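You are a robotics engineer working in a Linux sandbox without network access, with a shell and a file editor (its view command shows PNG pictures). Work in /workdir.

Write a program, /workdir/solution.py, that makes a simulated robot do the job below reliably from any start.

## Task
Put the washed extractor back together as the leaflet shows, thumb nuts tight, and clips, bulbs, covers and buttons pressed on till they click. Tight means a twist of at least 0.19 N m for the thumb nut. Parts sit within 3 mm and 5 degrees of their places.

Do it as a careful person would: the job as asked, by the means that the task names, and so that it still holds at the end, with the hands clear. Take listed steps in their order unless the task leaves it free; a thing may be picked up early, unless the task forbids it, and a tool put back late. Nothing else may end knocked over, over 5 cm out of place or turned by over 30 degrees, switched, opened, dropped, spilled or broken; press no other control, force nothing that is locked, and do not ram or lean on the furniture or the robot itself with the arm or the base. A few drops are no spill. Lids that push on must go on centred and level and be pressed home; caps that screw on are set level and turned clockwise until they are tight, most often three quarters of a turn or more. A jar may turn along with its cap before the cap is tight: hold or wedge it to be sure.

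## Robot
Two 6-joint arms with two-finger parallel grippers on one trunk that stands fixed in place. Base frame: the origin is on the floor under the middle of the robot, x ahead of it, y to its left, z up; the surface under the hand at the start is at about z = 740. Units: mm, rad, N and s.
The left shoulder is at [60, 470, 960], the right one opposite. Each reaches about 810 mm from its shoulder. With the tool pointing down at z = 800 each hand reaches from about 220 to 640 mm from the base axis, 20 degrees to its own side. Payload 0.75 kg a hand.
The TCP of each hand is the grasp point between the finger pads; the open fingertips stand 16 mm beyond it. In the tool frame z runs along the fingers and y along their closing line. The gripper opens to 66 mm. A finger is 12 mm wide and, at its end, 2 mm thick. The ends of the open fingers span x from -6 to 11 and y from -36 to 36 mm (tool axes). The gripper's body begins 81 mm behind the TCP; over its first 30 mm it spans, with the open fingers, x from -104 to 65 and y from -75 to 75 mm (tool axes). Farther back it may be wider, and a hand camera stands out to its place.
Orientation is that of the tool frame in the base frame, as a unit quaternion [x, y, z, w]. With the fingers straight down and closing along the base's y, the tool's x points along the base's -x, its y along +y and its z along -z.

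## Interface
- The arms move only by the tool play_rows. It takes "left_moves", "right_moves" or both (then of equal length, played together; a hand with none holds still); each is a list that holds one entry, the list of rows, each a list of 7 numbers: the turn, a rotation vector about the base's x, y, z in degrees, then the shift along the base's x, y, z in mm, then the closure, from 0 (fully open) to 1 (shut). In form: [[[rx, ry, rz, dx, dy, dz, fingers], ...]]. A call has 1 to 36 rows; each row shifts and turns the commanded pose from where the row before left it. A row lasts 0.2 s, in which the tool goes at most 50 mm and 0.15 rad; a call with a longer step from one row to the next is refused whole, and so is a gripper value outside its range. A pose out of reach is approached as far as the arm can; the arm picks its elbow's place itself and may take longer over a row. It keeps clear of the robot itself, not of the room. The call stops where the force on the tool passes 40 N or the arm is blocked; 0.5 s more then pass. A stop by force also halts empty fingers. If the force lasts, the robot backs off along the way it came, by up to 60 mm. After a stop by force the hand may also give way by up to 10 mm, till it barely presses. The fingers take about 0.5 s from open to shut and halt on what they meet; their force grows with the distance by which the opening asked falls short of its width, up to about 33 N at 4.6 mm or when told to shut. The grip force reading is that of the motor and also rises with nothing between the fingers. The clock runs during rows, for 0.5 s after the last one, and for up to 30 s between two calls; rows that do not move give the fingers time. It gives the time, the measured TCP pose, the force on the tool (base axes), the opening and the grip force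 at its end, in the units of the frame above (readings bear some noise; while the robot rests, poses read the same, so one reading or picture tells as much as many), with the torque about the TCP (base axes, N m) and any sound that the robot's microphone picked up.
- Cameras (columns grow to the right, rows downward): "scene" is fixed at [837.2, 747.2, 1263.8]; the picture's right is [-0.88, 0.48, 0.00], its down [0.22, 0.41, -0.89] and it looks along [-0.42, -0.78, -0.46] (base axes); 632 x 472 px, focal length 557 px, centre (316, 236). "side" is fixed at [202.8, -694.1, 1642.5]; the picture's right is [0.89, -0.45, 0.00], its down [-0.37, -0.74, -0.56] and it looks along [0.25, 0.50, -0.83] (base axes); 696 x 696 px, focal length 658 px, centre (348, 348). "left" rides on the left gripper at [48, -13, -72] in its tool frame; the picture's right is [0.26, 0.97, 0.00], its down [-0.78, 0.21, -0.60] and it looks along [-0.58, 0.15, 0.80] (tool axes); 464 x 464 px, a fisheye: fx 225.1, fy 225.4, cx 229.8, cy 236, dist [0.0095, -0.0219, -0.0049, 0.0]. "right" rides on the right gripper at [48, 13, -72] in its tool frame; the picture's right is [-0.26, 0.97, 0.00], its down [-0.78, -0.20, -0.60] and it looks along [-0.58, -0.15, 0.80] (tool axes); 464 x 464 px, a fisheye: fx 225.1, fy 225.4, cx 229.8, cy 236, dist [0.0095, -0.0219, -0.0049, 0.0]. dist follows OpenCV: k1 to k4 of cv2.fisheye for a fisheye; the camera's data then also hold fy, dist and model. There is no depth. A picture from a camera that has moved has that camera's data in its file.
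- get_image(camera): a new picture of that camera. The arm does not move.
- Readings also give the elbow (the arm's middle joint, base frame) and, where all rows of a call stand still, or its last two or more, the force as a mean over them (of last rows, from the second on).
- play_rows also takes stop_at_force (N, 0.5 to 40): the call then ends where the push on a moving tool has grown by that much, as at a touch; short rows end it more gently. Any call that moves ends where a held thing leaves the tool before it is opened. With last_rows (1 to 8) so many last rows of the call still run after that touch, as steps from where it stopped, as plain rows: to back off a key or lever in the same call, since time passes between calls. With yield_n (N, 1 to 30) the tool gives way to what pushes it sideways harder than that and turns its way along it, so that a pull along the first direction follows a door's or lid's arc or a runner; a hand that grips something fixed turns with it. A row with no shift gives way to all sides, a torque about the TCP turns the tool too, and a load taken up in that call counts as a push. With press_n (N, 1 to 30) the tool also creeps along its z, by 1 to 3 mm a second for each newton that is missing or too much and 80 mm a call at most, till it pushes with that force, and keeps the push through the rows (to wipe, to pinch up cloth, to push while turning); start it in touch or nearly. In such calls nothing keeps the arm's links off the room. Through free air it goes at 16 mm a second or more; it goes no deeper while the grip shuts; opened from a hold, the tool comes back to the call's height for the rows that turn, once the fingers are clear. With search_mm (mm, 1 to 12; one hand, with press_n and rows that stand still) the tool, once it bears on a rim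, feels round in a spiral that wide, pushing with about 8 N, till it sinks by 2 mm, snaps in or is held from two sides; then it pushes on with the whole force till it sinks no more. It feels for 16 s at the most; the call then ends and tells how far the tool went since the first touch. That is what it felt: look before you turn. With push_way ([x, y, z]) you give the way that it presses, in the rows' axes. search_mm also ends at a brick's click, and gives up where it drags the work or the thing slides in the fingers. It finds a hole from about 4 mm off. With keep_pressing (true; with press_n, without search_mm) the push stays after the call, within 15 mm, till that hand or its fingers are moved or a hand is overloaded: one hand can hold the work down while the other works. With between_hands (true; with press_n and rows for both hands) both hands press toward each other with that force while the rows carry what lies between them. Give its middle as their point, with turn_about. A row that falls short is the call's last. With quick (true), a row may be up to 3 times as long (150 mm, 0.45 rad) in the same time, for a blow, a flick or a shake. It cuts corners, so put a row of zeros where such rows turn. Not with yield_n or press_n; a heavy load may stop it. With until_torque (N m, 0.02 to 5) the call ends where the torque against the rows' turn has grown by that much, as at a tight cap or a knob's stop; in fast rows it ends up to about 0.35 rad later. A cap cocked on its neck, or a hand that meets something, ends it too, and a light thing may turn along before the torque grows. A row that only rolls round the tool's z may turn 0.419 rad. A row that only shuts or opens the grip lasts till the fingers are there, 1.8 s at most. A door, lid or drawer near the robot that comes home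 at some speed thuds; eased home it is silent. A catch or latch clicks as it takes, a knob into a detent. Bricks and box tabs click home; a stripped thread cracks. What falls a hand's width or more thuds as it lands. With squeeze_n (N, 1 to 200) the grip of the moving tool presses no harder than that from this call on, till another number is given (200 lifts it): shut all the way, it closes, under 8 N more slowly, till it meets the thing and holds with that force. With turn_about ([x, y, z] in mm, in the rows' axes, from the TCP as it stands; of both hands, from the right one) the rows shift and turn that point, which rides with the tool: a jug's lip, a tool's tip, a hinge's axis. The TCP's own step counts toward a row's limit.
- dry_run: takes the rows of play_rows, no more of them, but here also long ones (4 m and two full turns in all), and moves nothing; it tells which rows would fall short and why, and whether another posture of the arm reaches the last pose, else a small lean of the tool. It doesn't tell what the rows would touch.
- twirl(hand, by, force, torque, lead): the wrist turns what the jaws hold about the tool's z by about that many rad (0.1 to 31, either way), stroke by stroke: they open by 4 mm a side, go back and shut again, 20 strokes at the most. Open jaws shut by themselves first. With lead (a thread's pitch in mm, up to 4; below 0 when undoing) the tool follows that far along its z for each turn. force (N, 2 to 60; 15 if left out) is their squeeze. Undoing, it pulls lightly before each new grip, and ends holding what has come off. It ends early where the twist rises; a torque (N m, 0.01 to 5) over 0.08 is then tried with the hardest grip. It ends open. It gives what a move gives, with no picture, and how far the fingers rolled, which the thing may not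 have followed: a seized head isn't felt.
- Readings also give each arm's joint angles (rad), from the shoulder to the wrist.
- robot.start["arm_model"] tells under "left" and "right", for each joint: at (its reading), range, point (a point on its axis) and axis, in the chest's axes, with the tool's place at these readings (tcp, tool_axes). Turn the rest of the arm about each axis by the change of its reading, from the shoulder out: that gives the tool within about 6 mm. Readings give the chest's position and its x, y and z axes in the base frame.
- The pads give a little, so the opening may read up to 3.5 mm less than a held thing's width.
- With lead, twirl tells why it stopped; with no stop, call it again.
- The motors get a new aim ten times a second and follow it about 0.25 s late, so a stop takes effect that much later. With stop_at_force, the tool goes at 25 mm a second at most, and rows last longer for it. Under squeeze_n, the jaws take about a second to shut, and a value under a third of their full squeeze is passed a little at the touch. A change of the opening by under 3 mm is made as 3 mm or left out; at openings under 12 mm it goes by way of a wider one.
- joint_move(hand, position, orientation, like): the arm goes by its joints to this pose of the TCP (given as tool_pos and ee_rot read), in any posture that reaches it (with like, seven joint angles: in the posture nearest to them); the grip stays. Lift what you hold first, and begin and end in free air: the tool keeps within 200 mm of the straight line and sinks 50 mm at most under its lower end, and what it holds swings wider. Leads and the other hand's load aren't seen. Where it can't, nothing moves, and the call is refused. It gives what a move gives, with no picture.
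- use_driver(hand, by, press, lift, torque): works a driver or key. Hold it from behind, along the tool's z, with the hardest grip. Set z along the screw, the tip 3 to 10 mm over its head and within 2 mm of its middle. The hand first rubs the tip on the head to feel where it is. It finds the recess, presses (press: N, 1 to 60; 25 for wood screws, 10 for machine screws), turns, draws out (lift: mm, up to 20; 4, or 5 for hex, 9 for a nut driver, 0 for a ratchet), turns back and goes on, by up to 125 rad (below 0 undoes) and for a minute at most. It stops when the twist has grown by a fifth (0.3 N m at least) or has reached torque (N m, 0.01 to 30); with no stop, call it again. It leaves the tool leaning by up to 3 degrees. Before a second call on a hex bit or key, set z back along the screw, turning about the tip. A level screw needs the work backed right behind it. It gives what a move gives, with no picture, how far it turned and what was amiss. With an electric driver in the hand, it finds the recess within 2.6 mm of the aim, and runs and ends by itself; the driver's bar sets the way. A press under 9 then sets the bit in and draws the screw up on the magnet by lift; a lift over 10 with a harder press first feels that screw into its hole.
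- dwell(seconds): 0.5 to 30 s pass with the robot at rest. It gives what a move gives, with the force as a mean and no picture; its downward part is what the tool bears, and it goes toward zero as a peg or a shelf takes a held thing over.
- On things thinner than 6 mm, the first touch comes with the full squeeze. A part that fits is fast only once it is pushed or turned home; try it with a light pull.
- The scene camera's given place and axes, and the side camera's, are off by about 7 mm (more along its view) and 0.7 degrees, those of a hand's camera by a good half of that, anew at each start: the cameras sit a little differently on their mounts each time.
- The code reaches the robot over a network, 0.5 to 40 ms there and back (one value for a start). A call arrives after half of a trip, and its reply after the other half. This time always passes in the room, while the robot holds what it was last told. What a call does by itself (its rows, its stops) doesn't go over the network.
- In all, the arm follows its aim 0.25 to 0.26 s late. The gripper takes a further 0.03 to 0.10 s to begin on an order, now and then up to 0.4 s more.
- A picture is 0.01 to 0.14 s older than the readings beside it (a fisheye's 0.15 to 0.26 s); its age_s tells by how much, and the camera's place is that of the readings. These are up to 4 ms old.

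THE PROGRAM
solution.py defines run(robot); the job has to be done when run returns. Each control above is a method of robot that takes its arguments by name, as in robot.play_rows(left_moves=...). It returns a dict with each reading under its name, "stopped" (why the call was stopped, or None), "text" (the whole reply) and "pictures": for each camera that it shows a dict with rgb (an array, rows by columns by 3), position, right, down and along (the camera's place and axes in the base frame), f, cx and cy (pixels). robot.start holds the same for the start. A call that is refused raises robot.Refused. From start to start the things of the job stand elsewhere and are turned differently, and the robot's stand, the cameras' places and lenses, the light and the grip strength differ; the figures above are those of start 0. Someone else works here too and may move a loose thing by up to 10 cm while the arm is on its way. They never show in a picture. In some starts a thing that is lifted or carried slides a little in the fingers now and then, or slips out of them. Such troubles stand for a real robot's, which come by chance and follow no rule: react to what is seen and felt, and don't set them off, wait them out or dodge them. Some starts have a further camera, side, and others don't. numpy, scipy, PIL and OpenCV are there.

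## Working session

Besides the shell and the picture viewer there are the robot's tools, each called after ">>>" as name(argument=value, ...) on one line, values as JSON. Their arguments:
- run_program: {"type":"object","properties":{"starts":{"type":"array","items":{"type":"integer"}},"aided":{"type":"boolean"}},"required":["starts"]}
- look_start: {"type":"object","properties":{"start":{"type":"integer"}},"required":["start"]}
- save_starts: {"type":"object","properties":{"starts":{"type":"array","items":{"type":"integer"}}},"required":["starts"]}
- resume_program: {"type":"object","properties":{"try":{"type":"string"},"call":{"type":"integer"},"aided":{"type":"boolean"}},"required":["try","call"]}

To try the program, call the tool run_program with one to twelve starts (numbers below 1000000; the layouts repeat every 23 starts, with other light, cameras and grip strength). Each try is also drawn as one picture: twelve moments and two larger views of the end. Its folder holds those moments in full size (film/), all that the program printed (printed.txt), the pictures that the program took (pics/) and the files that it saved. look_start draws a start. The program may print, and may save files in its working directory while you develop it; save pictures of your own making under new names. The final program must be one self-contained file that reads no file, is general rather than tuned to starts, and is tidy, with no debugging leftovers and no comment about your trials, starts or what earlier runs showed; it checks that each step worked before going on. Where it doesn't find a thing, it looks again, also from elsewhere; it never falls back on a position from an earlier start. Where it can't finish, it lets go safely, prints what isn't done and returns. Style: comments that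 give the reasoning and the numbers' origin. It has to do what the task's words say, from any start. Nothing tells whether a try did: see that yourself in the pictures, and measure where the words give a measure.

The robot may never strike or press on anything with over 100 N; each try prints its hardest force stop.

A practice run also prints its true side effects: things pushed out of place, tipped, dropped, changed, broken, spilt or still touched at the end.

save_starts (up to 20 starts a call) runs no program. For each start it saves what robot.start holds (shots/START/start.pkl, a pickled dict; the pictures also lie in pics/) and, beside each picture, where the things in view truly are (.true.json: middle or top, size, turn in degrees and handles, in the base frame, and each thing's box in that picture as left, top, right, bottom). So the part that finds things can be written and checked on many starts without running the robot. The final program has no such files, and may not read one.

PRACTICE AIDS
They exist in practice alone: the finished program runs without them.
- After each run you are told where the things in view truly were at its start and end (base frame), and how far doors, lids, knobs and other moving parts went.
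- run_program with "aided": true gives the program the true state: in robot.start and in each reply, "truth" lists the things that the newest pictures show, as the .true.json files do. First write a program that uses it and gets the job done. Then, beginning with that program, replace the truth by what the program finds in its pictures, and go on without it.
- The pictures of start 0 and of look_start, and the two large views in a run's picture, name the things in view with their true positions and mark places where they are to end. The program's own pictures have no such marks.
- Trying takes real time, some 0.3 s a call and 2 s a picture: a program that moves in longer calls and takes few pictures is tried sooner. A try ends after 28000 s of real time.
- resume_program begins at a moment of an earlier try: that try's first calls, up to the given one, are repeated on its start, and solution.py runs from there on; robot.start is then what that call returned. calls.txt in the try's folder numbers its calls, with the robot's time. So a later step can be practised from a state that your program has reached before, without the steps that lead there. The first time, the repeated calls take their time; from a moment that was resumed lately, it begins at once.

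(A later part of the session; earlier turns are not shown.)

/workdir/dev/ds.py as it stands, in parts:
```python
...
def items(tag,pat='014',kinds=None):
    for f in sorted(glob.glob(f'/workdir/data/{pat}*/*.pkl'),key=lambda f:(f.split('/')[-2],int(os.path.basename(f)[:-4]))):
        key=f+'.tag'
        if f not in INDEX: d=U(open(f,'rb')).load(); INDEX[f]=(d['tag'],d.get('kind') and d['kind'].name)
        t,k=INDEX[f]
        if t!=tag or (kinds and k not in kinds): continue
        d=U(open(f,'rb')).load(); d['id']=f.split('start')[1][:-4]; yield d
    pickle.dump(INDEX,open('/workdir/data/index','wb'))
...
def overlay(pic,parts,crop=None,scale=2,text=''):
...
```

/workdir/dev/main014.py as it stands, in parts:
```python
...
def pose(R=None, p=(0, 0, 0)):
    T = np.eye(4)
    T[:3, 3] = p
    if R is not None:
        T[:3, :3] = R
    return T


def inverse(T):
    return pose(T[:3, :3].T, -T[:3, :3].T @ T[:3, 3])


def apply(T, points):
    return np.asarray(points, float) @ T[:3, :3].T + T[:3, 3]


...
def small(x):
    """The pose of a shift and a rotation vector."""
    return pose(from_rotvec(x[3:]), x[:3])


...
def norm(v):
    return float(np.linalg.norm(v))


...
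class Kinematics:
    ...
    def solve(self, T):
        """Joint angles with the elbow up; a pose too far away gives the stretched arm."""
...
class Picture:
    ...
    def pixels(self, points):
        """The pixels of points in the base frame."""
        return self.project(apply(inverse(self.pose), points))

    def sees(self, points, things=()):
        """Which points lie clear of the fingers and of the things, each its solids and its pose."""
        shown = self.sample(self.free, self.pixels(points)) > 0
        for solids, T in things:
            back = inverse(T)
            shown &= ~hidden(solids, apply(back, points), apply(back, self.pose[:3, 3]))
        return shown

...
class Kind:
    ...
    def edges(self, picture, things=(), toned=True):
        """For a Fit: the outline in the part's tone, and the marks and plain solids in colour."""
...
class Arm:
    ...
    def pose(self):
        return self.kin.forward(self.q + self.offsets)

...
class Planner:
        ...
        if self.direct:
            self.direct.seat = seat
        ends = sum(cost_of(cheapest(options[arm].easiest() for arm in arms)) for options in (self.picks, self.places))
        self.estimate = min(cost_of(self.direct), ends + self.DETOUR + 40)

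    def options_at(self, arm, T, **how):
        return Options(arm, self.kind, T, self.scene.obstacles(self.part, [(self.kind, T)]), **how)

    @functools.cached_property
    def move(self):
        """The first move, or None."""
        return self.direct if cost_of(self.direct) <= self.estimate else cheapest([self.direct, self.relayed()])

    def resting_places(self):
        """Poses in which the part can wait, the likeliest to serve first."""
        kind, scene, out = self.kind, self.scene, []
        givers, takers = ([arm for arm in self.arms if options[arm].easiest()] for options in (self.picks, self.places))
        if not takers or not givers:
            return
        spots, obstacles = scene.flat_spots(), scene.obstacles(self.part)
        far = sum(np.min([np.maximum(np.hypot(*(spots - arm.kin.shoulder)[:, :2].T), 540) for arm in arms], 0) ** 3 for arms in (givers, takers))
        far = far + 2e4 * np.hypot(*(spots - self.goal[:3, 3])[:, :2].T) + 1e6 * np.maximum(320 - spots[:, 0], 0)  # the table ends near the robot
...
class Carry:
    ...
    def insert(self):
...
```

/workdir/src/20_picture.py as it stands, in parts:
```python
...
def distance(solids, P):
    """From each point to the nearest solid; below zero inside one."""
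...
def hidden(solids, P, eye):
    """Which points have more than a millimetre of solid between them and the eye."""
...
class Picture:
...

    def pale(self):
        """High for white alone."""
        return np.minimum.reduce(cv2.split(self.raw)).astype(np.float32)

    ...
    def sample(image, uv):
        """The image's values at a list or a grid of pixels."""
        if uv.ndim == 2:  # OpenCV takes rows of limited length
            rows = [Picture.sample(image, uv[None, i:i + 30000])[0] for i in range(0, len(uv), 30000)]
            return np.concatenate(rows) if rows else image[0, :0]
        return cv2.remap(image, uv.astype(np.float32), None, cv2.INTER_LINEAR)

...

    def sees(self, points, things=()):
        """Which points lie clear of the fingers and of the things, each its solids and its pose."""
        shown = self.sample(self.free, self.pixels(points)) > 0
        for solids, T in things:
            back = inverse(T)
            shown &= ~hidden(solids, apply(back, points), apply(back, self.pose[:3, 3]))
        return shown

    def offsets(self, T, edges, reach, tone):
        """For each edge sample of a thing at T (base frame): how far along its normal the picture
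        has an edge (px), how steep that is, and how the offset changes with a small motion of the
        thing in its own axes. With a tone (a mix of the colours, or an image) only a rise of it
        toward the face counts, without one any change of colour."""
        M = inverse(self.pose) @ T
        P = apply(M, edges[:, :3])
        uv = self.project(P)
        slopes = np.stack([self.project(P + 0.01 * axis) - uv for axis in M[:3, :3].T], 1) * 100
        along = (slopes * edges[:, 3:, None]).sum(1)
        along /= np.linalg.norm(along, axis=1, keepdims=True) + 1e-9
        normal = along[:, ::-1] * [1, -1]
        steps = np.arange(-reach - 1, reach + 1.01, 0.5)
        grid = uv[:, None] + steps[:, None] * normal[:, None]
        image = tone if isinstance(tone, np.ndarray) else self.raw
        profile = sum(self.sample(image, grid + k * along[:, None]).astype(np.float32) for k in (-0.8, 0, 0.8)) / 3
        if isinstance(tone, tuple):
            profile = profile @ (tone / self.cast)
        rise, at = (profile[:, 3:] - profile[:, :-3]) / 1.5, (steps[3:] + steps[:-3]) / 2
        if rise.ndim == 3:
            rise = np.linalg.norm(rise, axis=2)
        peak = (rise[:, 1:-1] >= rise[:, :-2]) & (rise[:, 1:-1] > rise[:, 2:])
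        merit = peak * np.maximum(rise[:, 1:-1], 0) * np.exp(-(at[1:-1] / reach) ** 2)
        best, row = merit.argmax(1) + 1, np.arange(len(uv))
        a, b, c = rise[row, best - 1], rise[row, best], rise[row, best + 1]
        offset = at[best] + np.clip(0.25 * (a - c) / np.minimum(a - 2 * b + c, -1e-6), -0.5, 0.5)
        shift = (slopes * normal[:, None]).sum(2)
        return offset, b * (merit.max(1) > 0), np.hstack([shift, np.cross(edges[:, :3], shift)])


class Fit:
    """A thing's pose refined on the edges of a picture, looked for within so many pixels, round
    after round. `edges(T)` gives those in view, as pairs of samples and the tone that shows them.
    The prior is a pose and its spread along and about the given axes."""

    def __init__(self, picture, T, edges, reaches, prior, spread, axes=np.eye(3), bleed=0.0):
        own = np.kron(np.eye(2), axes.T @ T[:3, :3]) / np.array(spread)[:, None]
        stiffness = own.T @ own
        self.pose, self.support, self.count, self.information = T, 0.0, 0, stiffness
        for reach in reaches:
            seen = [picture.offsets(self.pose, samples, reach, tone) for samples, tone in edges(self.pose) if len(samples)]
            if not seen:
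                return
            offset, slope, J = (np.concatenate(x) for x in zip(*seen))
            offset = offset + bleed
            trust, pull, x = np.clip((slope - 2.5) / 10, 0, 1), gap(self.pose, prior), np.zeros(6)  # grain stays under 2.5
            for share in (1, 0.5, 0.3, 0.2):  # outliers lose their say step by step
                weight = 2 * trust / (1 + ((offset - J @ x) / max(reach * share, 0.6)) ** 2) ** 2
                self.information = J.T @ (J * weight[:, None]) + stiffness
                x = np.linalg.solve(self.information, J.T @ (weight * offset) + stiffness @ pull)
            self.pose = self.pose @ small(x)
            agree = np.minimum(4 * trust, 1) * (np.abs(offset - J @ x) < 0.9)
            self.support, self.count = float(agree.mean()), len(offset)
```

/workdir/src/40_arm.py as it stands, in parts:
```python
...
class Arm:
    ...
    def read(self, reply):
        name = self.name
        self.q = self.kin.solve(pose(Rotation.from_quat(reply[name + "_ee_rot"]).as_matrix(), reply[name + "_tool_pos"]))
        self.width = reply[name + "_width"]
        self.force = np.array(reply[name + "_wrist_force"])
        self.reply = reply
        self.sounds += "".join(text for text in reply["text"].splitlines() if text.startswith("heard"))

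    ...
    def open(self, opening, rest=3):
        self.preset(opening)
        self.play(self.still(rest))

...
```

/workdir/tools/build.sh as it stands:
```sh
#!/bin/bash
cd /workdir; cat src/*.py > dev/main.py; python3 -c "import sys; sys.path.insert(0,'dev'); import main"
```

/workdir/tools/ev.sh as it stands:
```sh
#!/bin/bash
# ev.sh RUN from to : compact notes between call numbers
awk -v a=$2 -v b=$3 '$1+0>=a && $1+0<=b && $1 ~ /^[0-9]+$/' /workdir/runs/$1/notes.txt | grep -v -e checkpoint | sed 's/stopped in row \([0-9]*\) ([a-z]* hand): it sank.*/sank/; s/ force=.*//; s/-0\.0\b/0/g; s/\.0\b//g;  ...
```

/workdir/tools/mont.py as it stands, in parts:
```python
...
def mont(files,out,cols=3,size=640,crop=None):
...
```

```bash
cd /workdir; bash tools/build.sh; cat tools/mont.py; cat > /tmp/a.py <<'E'
import sys; sys.path.insert(0,'/workdir/dev')
from ds import *
its=list(items('find',kinds=['charcoal filter']))
print(len(its)); print(its[0]['truth'][0]); print([t for t in its[0]['truth'] if 'charcoal' in t['name']][0])
ims=[]
for d in its[::6][:9]:
    ims.append(overlay(d['picture'],[(d['kind'],d['result'])],text=d['id']))
mont('/workdir/v/m1.png',3,600,ims) if False else None
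im=np.vstack([np.hstack([cv2.resize(i,(620,620)) for i in ims[r*3:r*3+3]]) for r in range(2)])
cv2.imwrite('/workdir/v/m1.png',im)
E
python /tmp/a.py
```

```text
import cv2,numpy as np,sys,os
def mont(files,out,cols=3,size=640,crop=None):
    t=[]
    for f in files:
        im=cv2.imread(f) if isinstance(f,str) else f
        if crop: im=im[crop[1]:crop[3],crop[0]:crop[2]]
        im=cv2.resize(im,(size,int(size*im.shape[0]/im.shape[1])),interpolation=cv2.INTER_CUBIC)
        if isinstance(f,str): cv2.putText(im,os.path.basename(f)[:-4],(5,20),0,.6,(0,0,255),2)
        t.append(im)
    h=max(a.shape[0] for a in t)
    t=[np.pad(a,((0,h-a.shape[0]),(0,0),(0,0))) for a in t]
    while len(t)%cols: t.append(np.zeros_like(t[0]))
    cv2.imwrite(out,np.vstack([np.hstack(t[i:i+cols]) for i in range(0,len(t),cols)]))
if __name__=='__main__':
    mont(sys.argv[4:],sys.argv[1],int(sys.argv[2]),int(sys.argv[3]))
120
{'name': 'countertop extractor', 'centre': [515.0, 9.0, 773.0], 'size': [360.0, 226.0, 66.0], 'yaw': -93.0, 'tilt': 0, 'foot_top_z': [740.0, 806.0]}
{'name': 'charcoal filter', 'centre': [616.0, 398.0, 755.0], 'size': [68.0, 110.0, 23.0], 'yaw': -89.0, 'tilt': 0, 'foot_top_z': [744.0, 767.0]}
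```

View /workdir/v/m1.png

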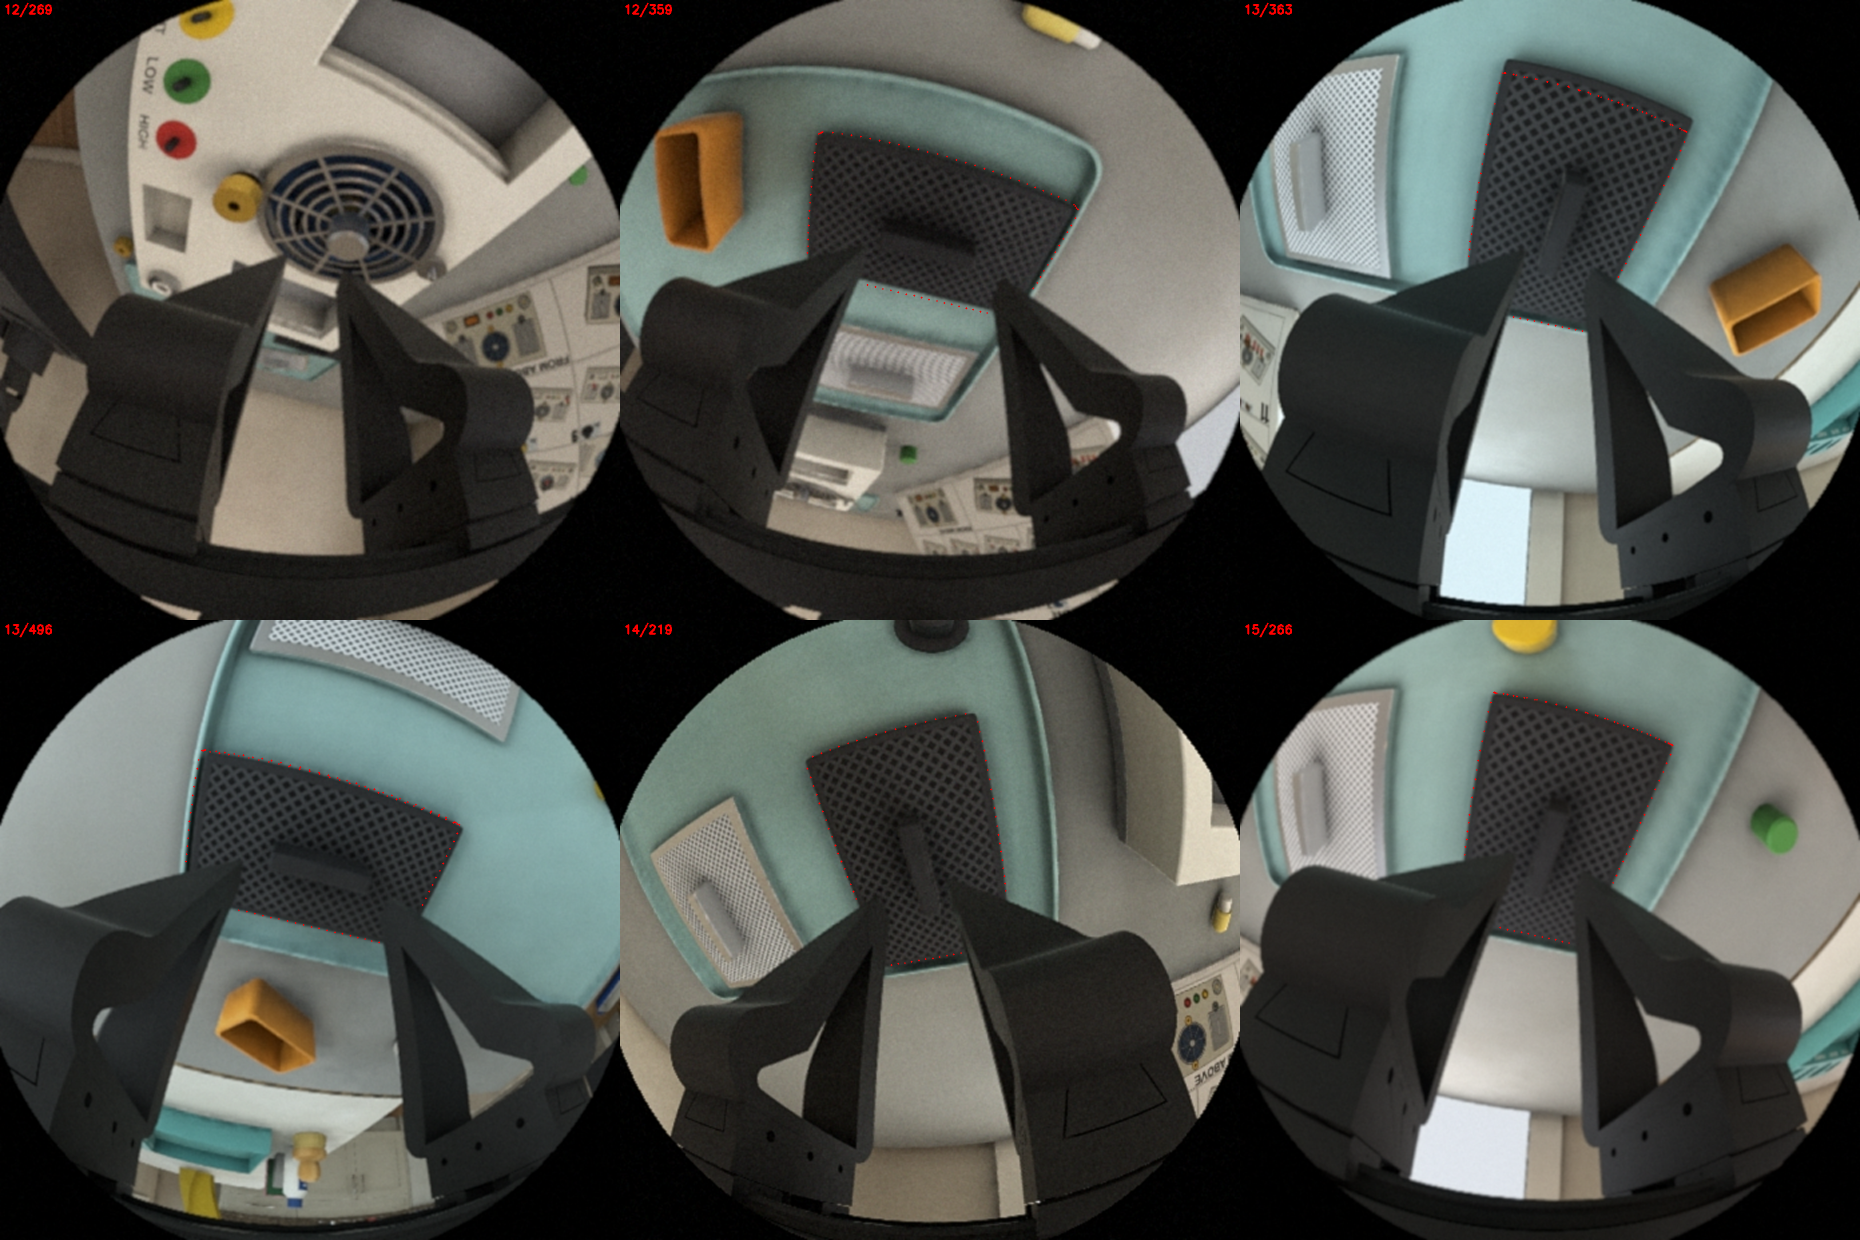

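```bash
cd /workdir; cat > /tmp/a.py <<'E'
import sys; sys.path.insert(0,'/workdir/dev')
from ds import *
ims=[]
sizes={}
for k in ['charcoal filter','grease filter','grease cup','thumb nut','bulb']:
    its=list(items('sight',kinds=[k])); print(k,len(its))
    for d in its:
        for t in d['truth']: sizes.setdefault(t['name'],collections.Counter())[tuple(t['size'])]+=1
    for d in its[1::max(1,len(its)//4)][:4]:
        ims.append(overlay(d['picture'],[(d['kind'],d['result'])],text=d['id'])[:700,60:860])
mont(ims,'/workdir/v/m1.png',4,470)
for k,v in sizes.items(): print(k,v.most_common(1))
E
python /tmp/a.py; tools/ev.sh 014_start12 255 275
```

```text
charcoal filter 127
grease filter 84
grease cup 57
thumb nut 48
bulb 79
countertop extractor [((360.0, 226.0, 66.0), 395)]
fan impeller [((100.0, 100.0, 28.0), 395)]
fan guard [((114.0, 152.0, 20.0), 395)]
charcoal filter [((68.0, 110.0, 23.0), 790)]
grease filter [((80.0, 110.0, 22.0), 790)]
grease cup [((60.0, 34.0, 32.0), 395)]
thumb nut [((25.0, 25.0, 15.0), 1185)]
filter clip [((29.0, 29.0, 19.0), 790)]
plug-in bulb [((16.0, 16.0, 29.0), 790)]
lamp cover [((44.0, 44.0, 35.0), 395)]
258 l stroke by=90.00 before=[-1.6 -0.8 5.7] after=[-1 -1.2 6.7] start=-0.12 twist=0.15 F=[-6.2 3.5 -1.6] w=24.10 true=[483,9,808] y176 t0
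265 l stroke by=90.00 before=[-2.6 -2.4 2.3] after=[-2.4 -1.5 3.6] start=0.07 twist=0.13 F=[-7.3 6.6 -2.1] w=23.90 true=[483,9,808] y81 t0
267 - body sup=0.92 n=219 off=[-0.8 0.6 0.2 0.1 0.2 0.1]
267 FAILED Traceback (most recent call last):
267 l MOVE charcoal at=[615.4 402.3 743.7] tilts=[8 8] cost=78.34 to=seat
268 > stopped in row 4 (left hand): the held thing left the tool
269 l find charcoal merit=0.00 moved=[0 0 0 0 0 0]
269 - SETBACK why=the charcoal isn't where it was
271 l search charcoal found=[('charcoal filter', [617, 402, 743], 0.73)]
271 r MOVE charcoal at=[621.3 -256.9 742] tilts=[15 15] cost=84.90 to=seat
274 r find charcoal merit=0.90 moved=[2.4 -0.2 -0.7 -0.1 0 0]
```

View /workdir/v/m1.png

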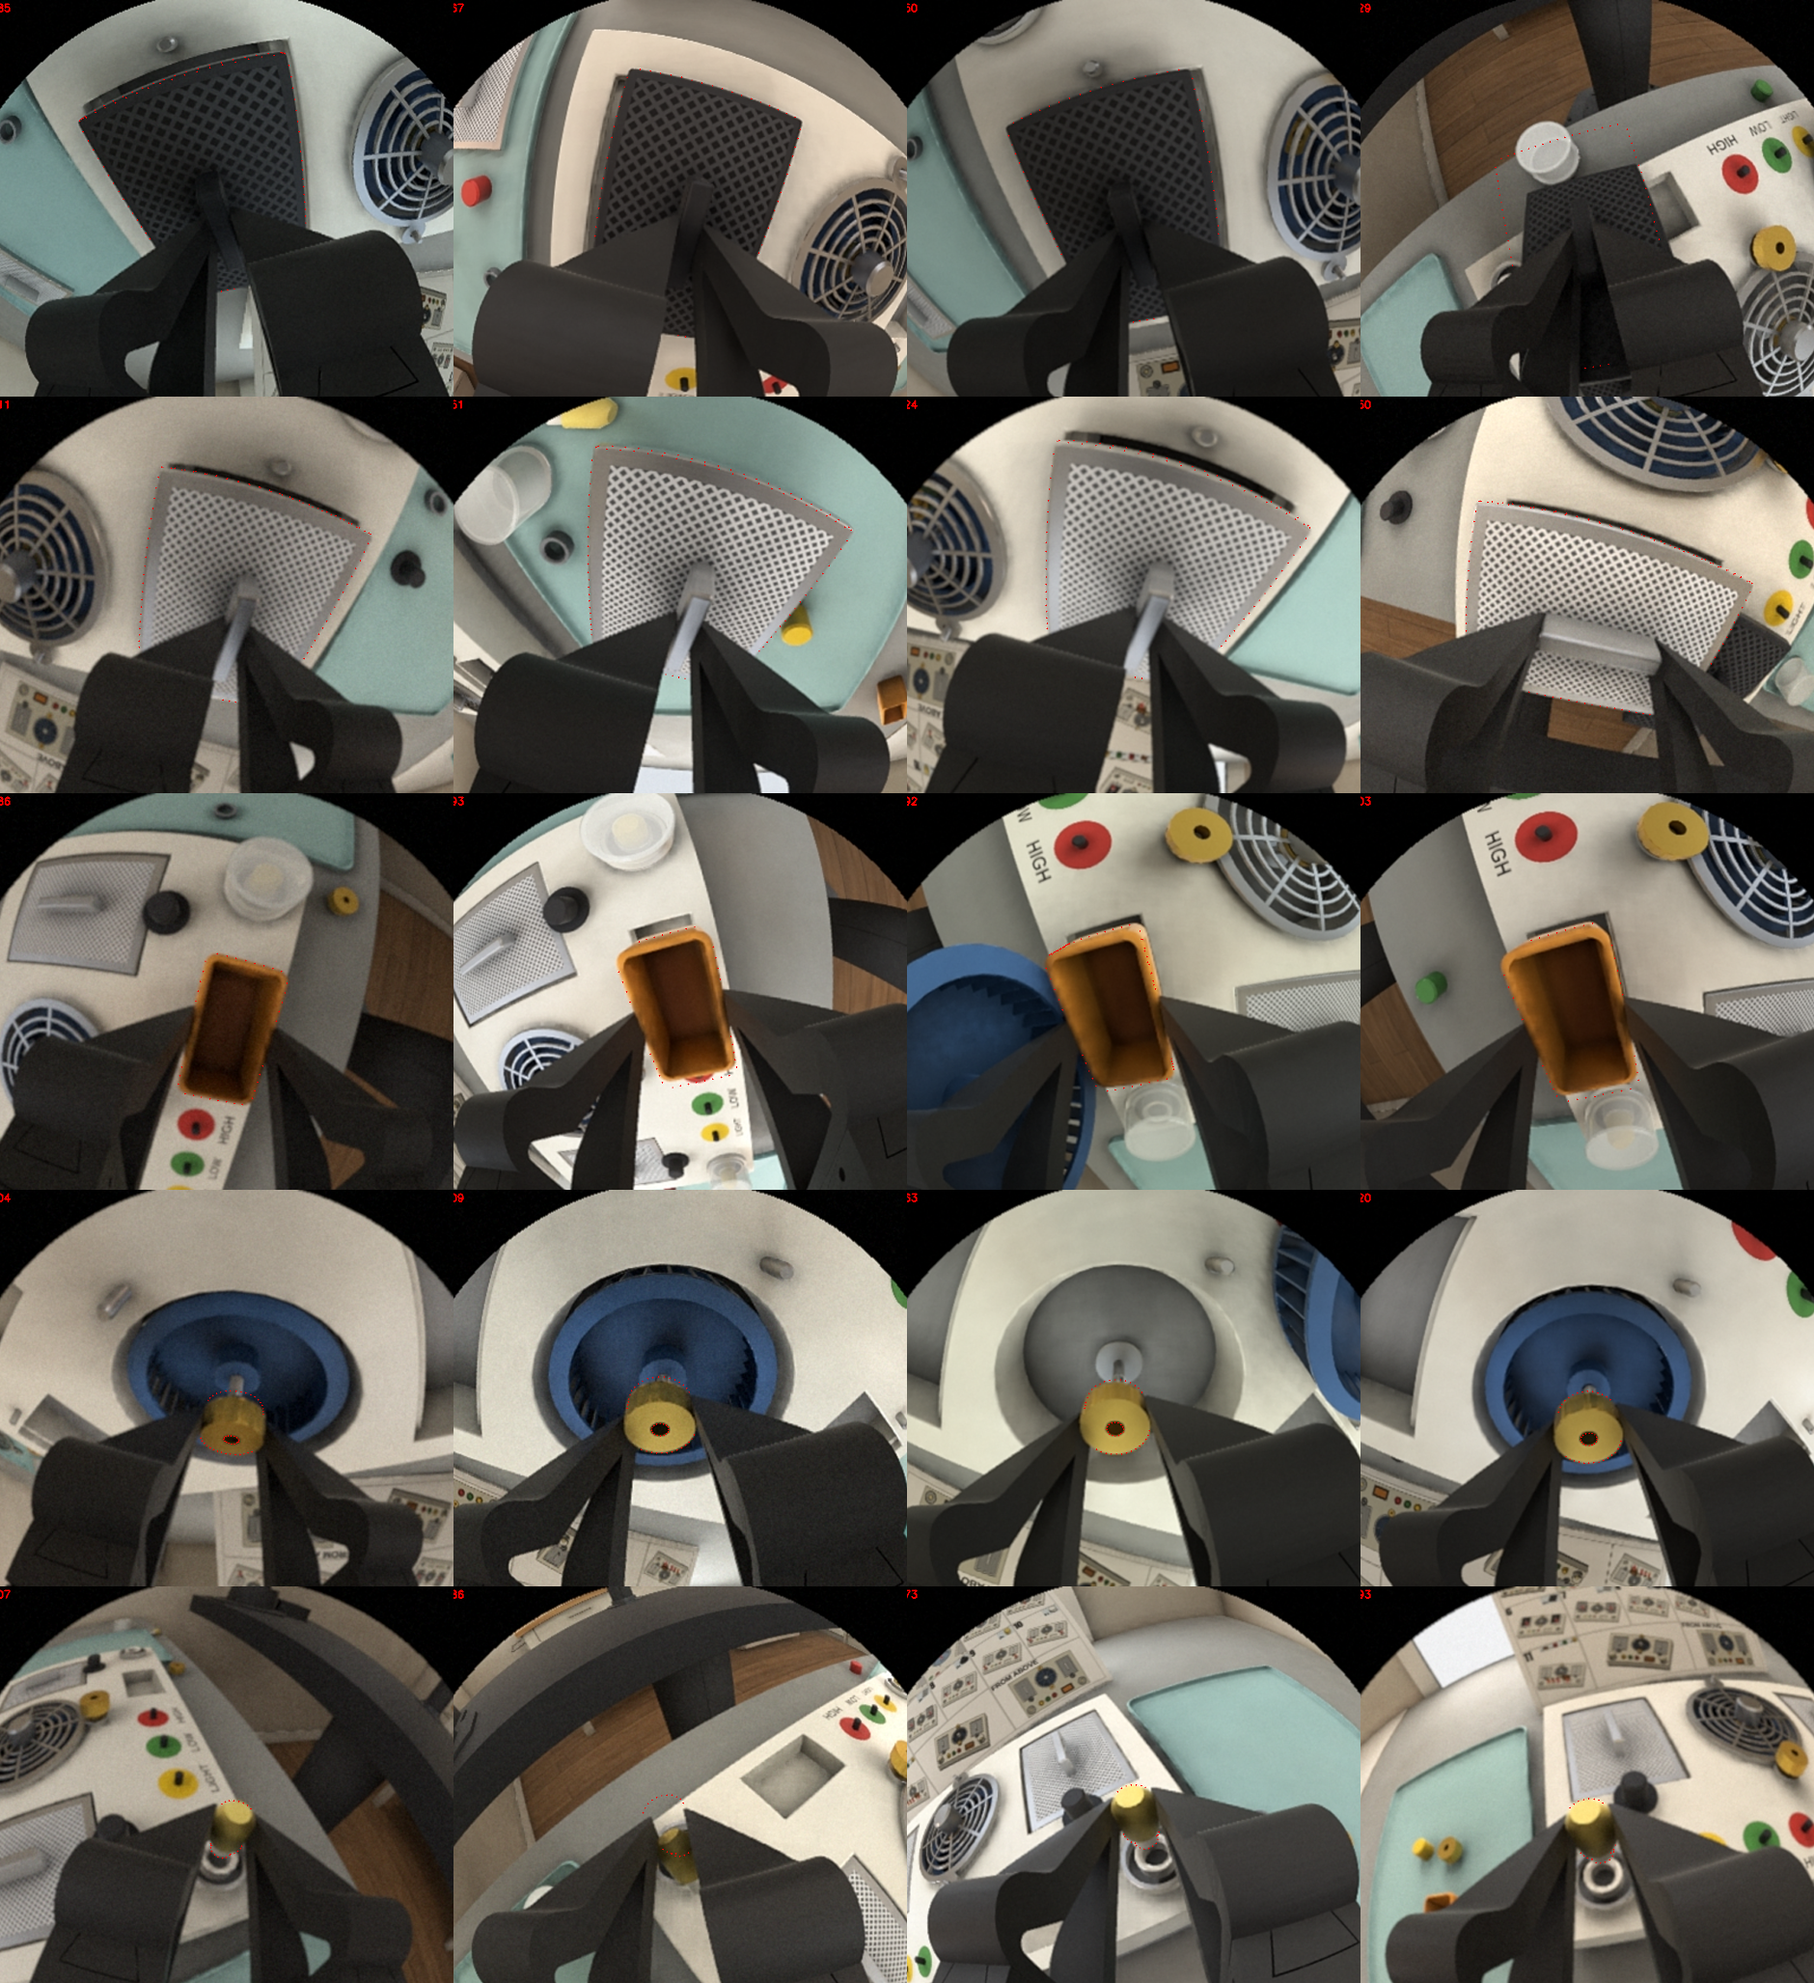

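```bash
cd /workdir; cat > /tmp/a.py <<'E'
import sys; sys.path.insert(0,'/workdir/dev')
from ds import *
ims=[]
for k,crop in [('grease cup',170),('bulb',90),('thumb nut',90),('lamp cover',150)]:
    its=[d for d in items('find',kinds=[k]) if norm(d['picture'].pose[:3,3]-d['result'][:3,3])<150]; print(k,len(its))
    for d in its[1::max(1,len(its)//5)][:5]:
        ims.append(overlay(d['picture'],[(d['kind'],d['result'])],crop=crop,scale=4,text=d['id']))
mont(ims,'/workdir/v/m1.png',5,380)
E
python /tmp/a.py
```

```text
grease cup 19
bulb 56
thumb nut 24
lamp cover 19
```

View /workdir/v/m1.png

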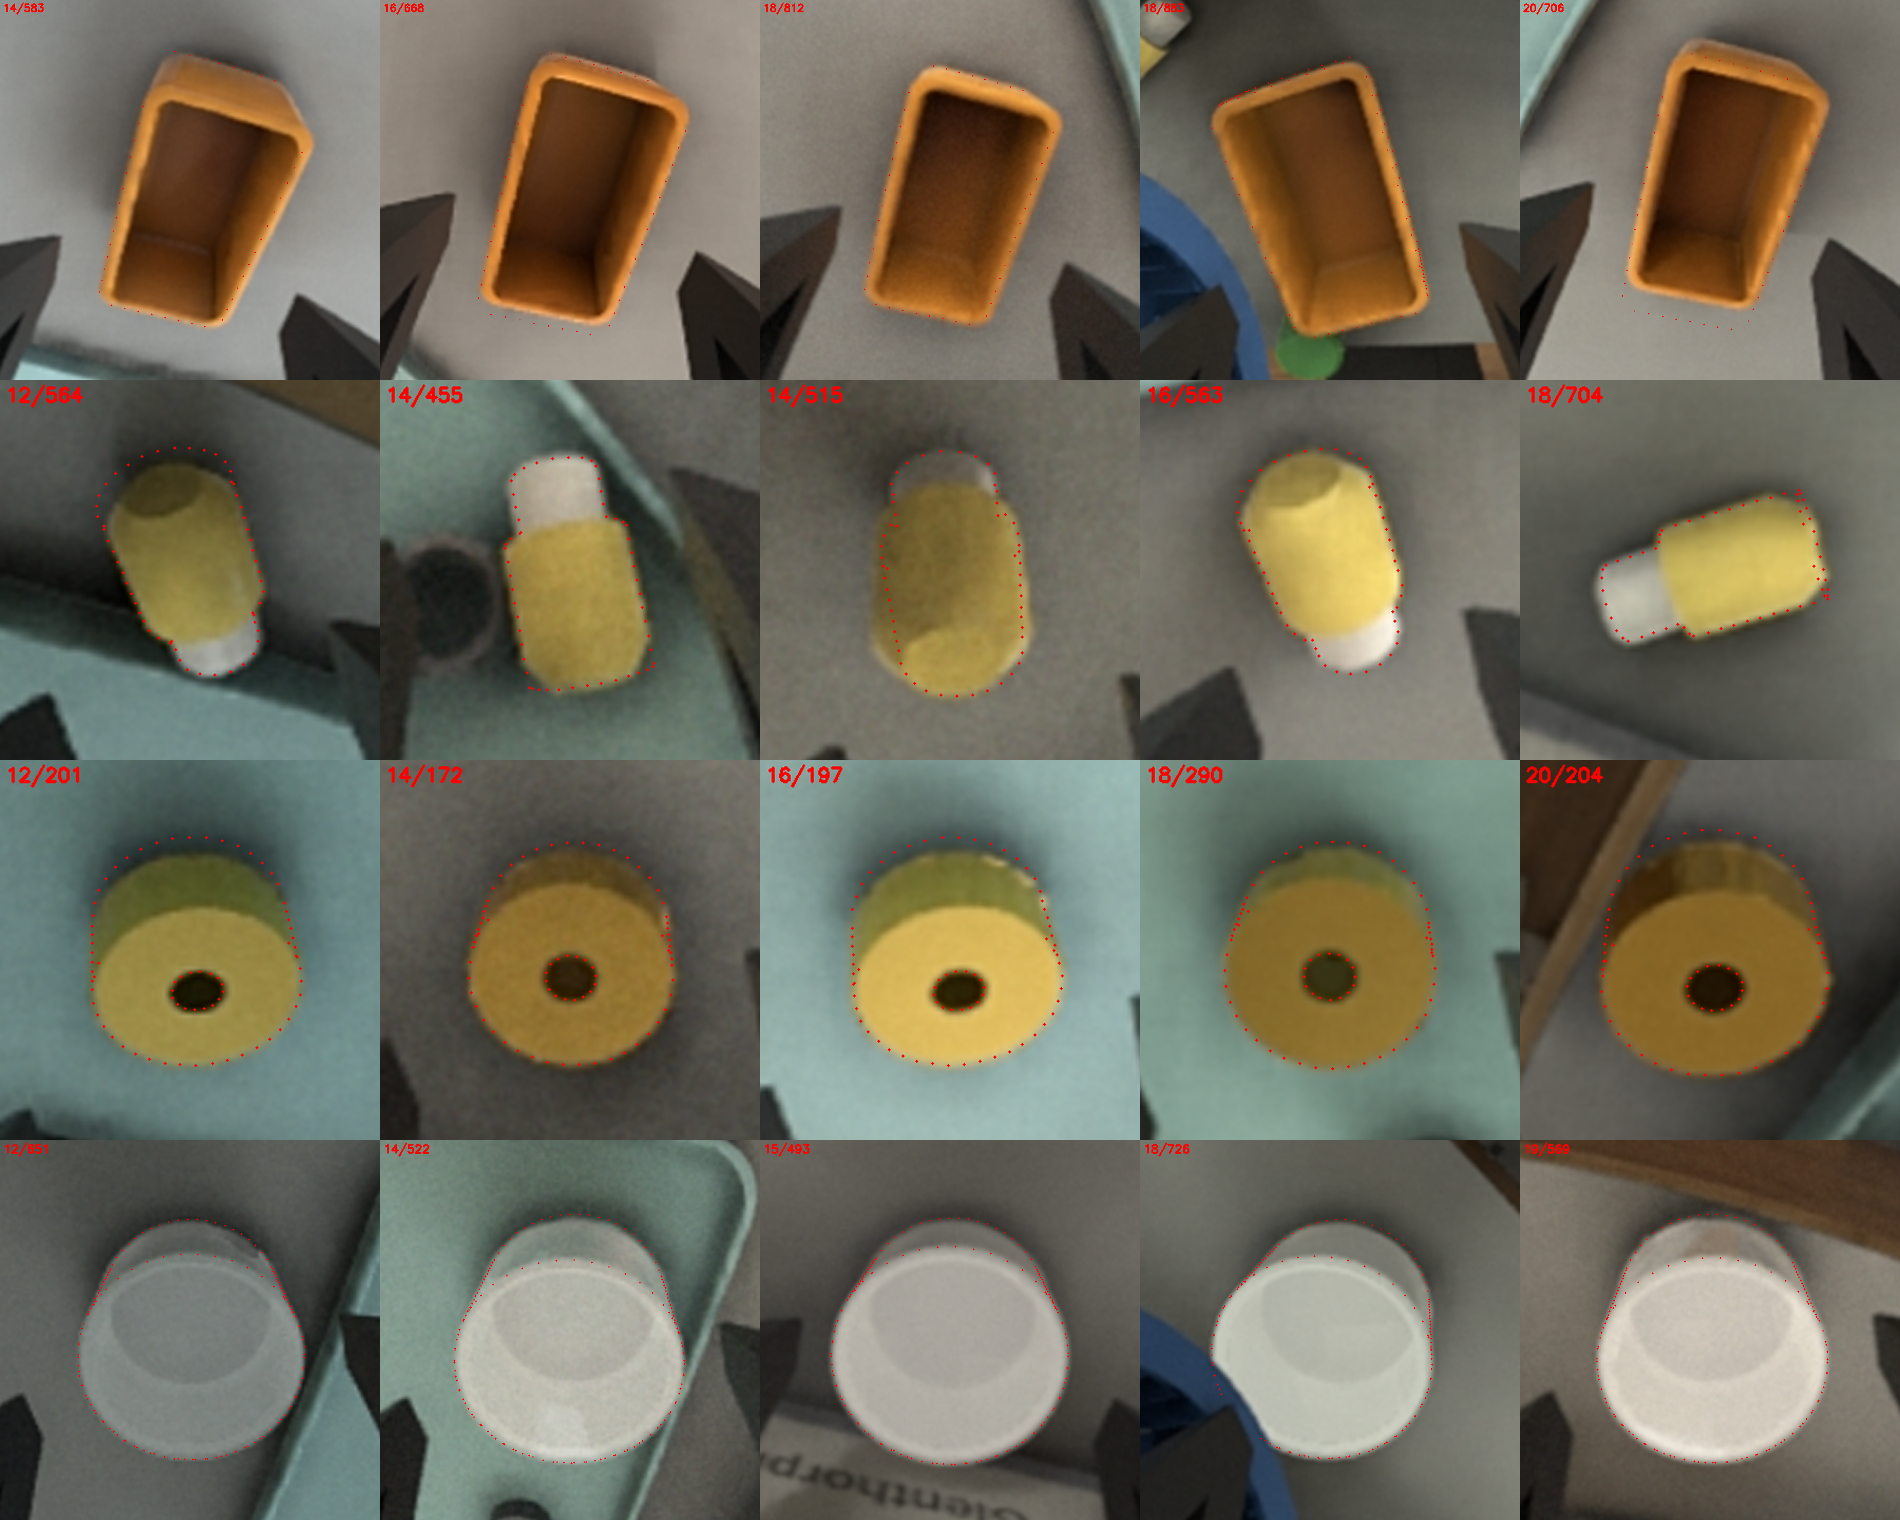

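```bash
cd /workdir; cat > /tmp/a.py <<'E'
import sys; sys.path.insert(0,'/workdir/dev')
from ds import *
ims=[]
c=[]
for tag in ('inspect','sight','find','search'):
  for d in items(tag):
    p=d['picture']
    for t in d['truth']:
        if t['name']=='thumb nut':
            P=np.array([t['centre']]); v=p.pose[:3,3]-P[0]
            if p.sees(P+[[0,0,0],[12,0,0],[-12,0,0],[0,12,0],[0,-12,0]]).all() and norm(v)<170:
                if t['tilt']>20: c.append((0,norm(v),d['id'],p,P,t))
                elif v[2]/norm(v)<.5: c.append((1,norm(v)*v[2]/norm(v),d['id'],p,P,t))
for g in (0,1):
  seen=set()
  for _,_,i,p,P,t in sorted([x for x in c if x[0]==g],key=lambda x:x[1]):
    key=(i.split('/')[0],t['tilt'])
    if key in seen: continue
    seen.add(key)
    u=p.pixels(P)[0].astype(int); im=np.pad(p.raw[...,::-1],((45,45),(45,45),(0,0)))[u[1]:u[1]+90,u[0]:u[0]+90]
    im=cv2.resize(im,(360,360),interpolation=cv2.INTER_CUBIC); cv2.putText(im,f"{i} t{t['tilt']} z{t['centre'][2]}",(5,20),0,.6,(0,0,255),2); ims.append(im)
    if len(seen)==5: break
mont(ims,'/workdir/v/m1.png',5,360)
E
python /tmp/a.py
```

```text
(no output)
```

View /workdir/v/m1.png

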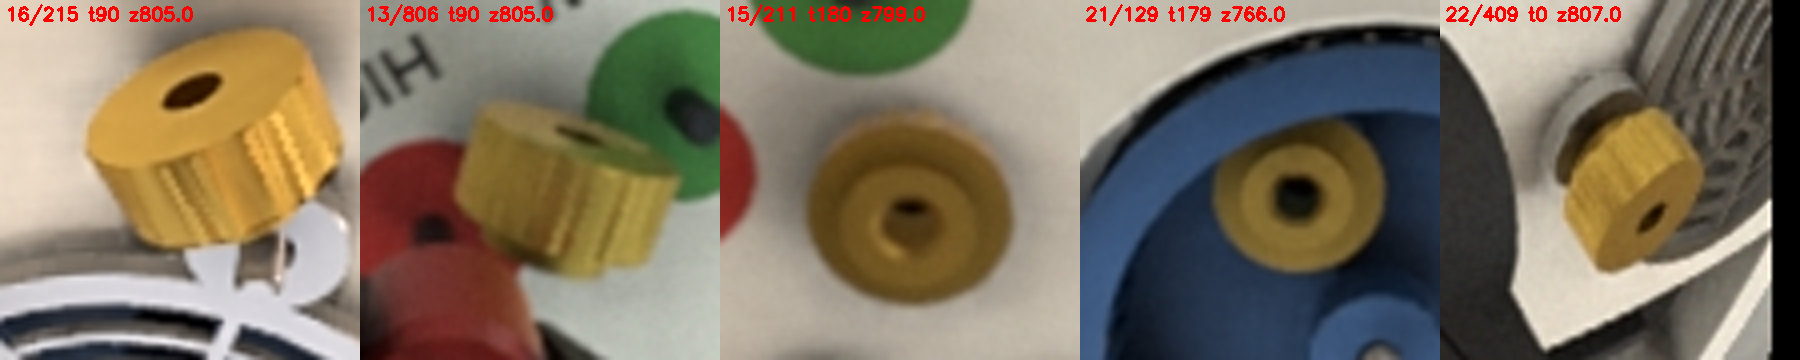

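```bash
cd /workdir
python - <<'E'
import re
p='src/20_picture.py'; s=open(p).read()
a=s.index('    def pale(self):')
s=s[:a]+'''    @functools.cached_property
    def logs(self):
        """The logs of the colours, a little blurred; in them a contrast is the same in light and shade."""
        return cv2.GaussianBlur(np.log(self.raw + np.float32(15)), (0, 0), 0.8)

'''+s[a:]
a=s.index('    def sees(self, points'); b=s.index('    def offsets(self')
s=s[:a]+'''    def unhidden(self, points, things):
        """Which points lie clear of the things, each its solids and its pose."""
        shown = np.ones(len(points), bool)
        for solids, T in things:
            back = inverse(T)
            shown &= ~hidden(solids, apply(back, points), apply(back, self.pose[:3, 3]))
        return shown

    def sees(self, points, things=()):
        """Which points lie clear of the fingers too."""
        return (self.sample(self.free, self.pixels(points)) > 0) & self.unhidden(points, things)

    def steps(self, T, edges, shifts):
        """For each shift of a thing at T and each of its edge samples: by how much the logs rise
        across the edge toward the face, and whether the fingers leave it in view."""
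        P = apply(T, edges[:, :3])
        along = self.pixels(P + 0.1 * edges[:, 3:] @ T[:3, :3].T) - self.pixels(P)
        across = 1.8 * along[:, ::-1] * [1, -1] / (np.linalg.norm(along, axis=1, keepdims=True) + 1e-9)
        uv = self.pixels(P + shifts[:, None])
        return self.sample(self.logs, uv + across) - self.sample(self.logs, uv - across), self.sample(self.free, uv)

'''+s[b:]
a=s.index('class Fit:')
s=s[:a]+'''class Fit:
    """A thing's pose refined on the edges of a picture, looked for within so many pixels, round
    after round. `edges(T)` gives them, as pairs of samples and the tone that shows them. The prior
    is a pose and its spread along and about the given axes. Blur and shading make a thing look a
    little larger or smaller (`bleed`, in px, give or take `doubt`), which says nothing of its distance."""

    def __init__(self, picture, T, edges, reaches, prior, spread, axes=np.eye(3), bleed=0.0, doubt=0.01):
        own = np.eye(7) / np.r_[spread, doubt][:, None]
        own[:6, :6] = own[:6, :6] @ np.kron(np.eye(2), axes.T @ T[:3, :3])
        stiffness = information = own.T @ own
        self.pose, self.support, self.count = T, 0.0, 0
        for reach in reaches:
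            groups = [(samples[picture.sees(apply(self.pose, samples[:, :3]))], tone) for samples, tone in edges(self.pose)]
            seen = [picture.offsets(self.pose, samples, reach, tone) for samples, tone in groups if len(samples)]
            if not seen:
                break
            offset, slope, J = (np.concatenate(x) for x in zip(*seen))
            offset, J = offset + bleed, np.c_[J, np.ones(len(J))]
            trust, pull, x = np.clip((slope - 2.5) / 10, 0, 1), np.r_[gap(self.pose, prior), 0], np.zeros(7)  # grain stays under 2.5
            for share in (1, 0.5, 0.3, 0.2):  # outliers lose their say step by step
                weight = 2 * trust / (1 + ((offset - J @ x) / max(reach * share, 0.6)) ** 2) ** 2
                information = J.T @ (J * weight[:, None]) + stiffness
                x = np.linalg.solve(information, J.T @ (weight * offset) + stiffness @ pull)
            self.pose = self.pose @ small(x[:6])
            agree = np.minimum(4 * trust, 1) * (np.abs(offset - J @ x) < 0.9)
            self.support, self.count = float(agree.mean()), len(offset)
            self.misfit, self.trust, self.swell = offset - J @ x, trust, x[6]
        self.information = information[:6, :6]

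'''
open(p,'w').write(s)
E
grep -n "self.pose\b" src/40_arm.py | head -3; sed -n 1,60p dev/parts_data.py | head -30
```

```text
93:        reach = norm(self.kin.wrist(self.pose)[:2])
121:        self.follow(self.kin.straight(self.pose, T, step), **options)
124:        self.follow(self.kin.swing(self.pose, T), **options)
import sys; sys.path.insert(0,'/workdir/dev')
from calib import *
from mont import mont
def calibrated(run):
    st,arms,pics=replay(run); A=list(arms.values()); T=st['truth']
    b=[t for t in T if 'extractor' in t['name']][0]; body=pose(rot_z(b['yaw']*DEG),[*b['centre'][:2],792.3]); fingers={}
    for a in A:
        fingers[a]=a.fit_fingers([p for p in pics if p.arm is a and p.tag=='cal']); a.mount=inverse(fingers[a].pose)@a.given_mount
    for rough in(True,False):
        body=calibrate(A,body_views([(p.arm,p) for p in pics if p.tag=='cal'],body,rough),fingers,body)
    pics=[p for p in pics if p.tag.startswith('part') and abs(p.q[3])<2]
    for p in pics: p.arm.develop(p); p.name=p.arm.name; del p.arm
    return pics,T,body
def section(p,c,z0,z1,half,res=.125,grid=5):
    C=p.pose[:3,3]; d=np.array(c[:2])-C[:2]; el=np.degrees(np.arctan2(C[2]-c[2]-(z0+z1)/2,norm(d))); d/=norm(d); u=np.array([d[1],-d[0]])
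    U,Z=np.meshgrid(np.arange(-half,half,res),np.arange(z1,z0,-res))
    uv=p.pixels(np.stack([c[0]+U*u[0],c[1]+U*u[1],c[2]+Z],-1)).astype(np.float32)
    im=cv2.remap((255*(p.rgb[...,::-1]/255)**.7).astype(np.uint8),uv[...,0],uv[...,1],cv2.INTER_LANCZOS4).copy()
    for z in range(int(np.ceil(z0/grid))*grid,int(z1)+1,grid):
        r=int(round((z1-z)/res)); cv2.putText(im,str(z),(2,r+4),0,.35,(255,0,255))
        for a in range(-int(half//grid)*grid,int(half)+1,grid): cv2.circle(im,(int(round((a+half)/res)),r),1,(255,0,255),-1)
    cv2.putText(im,'el%d'%el,(im.shape[1]-50,14),0,.45,(0,0,255)); return im,el
if __name__=='__main__':
    pickle.dump([calibrated(r) for r in('005_start10','005_start3')],open('/tmp/parts.pkl','wb'))
```

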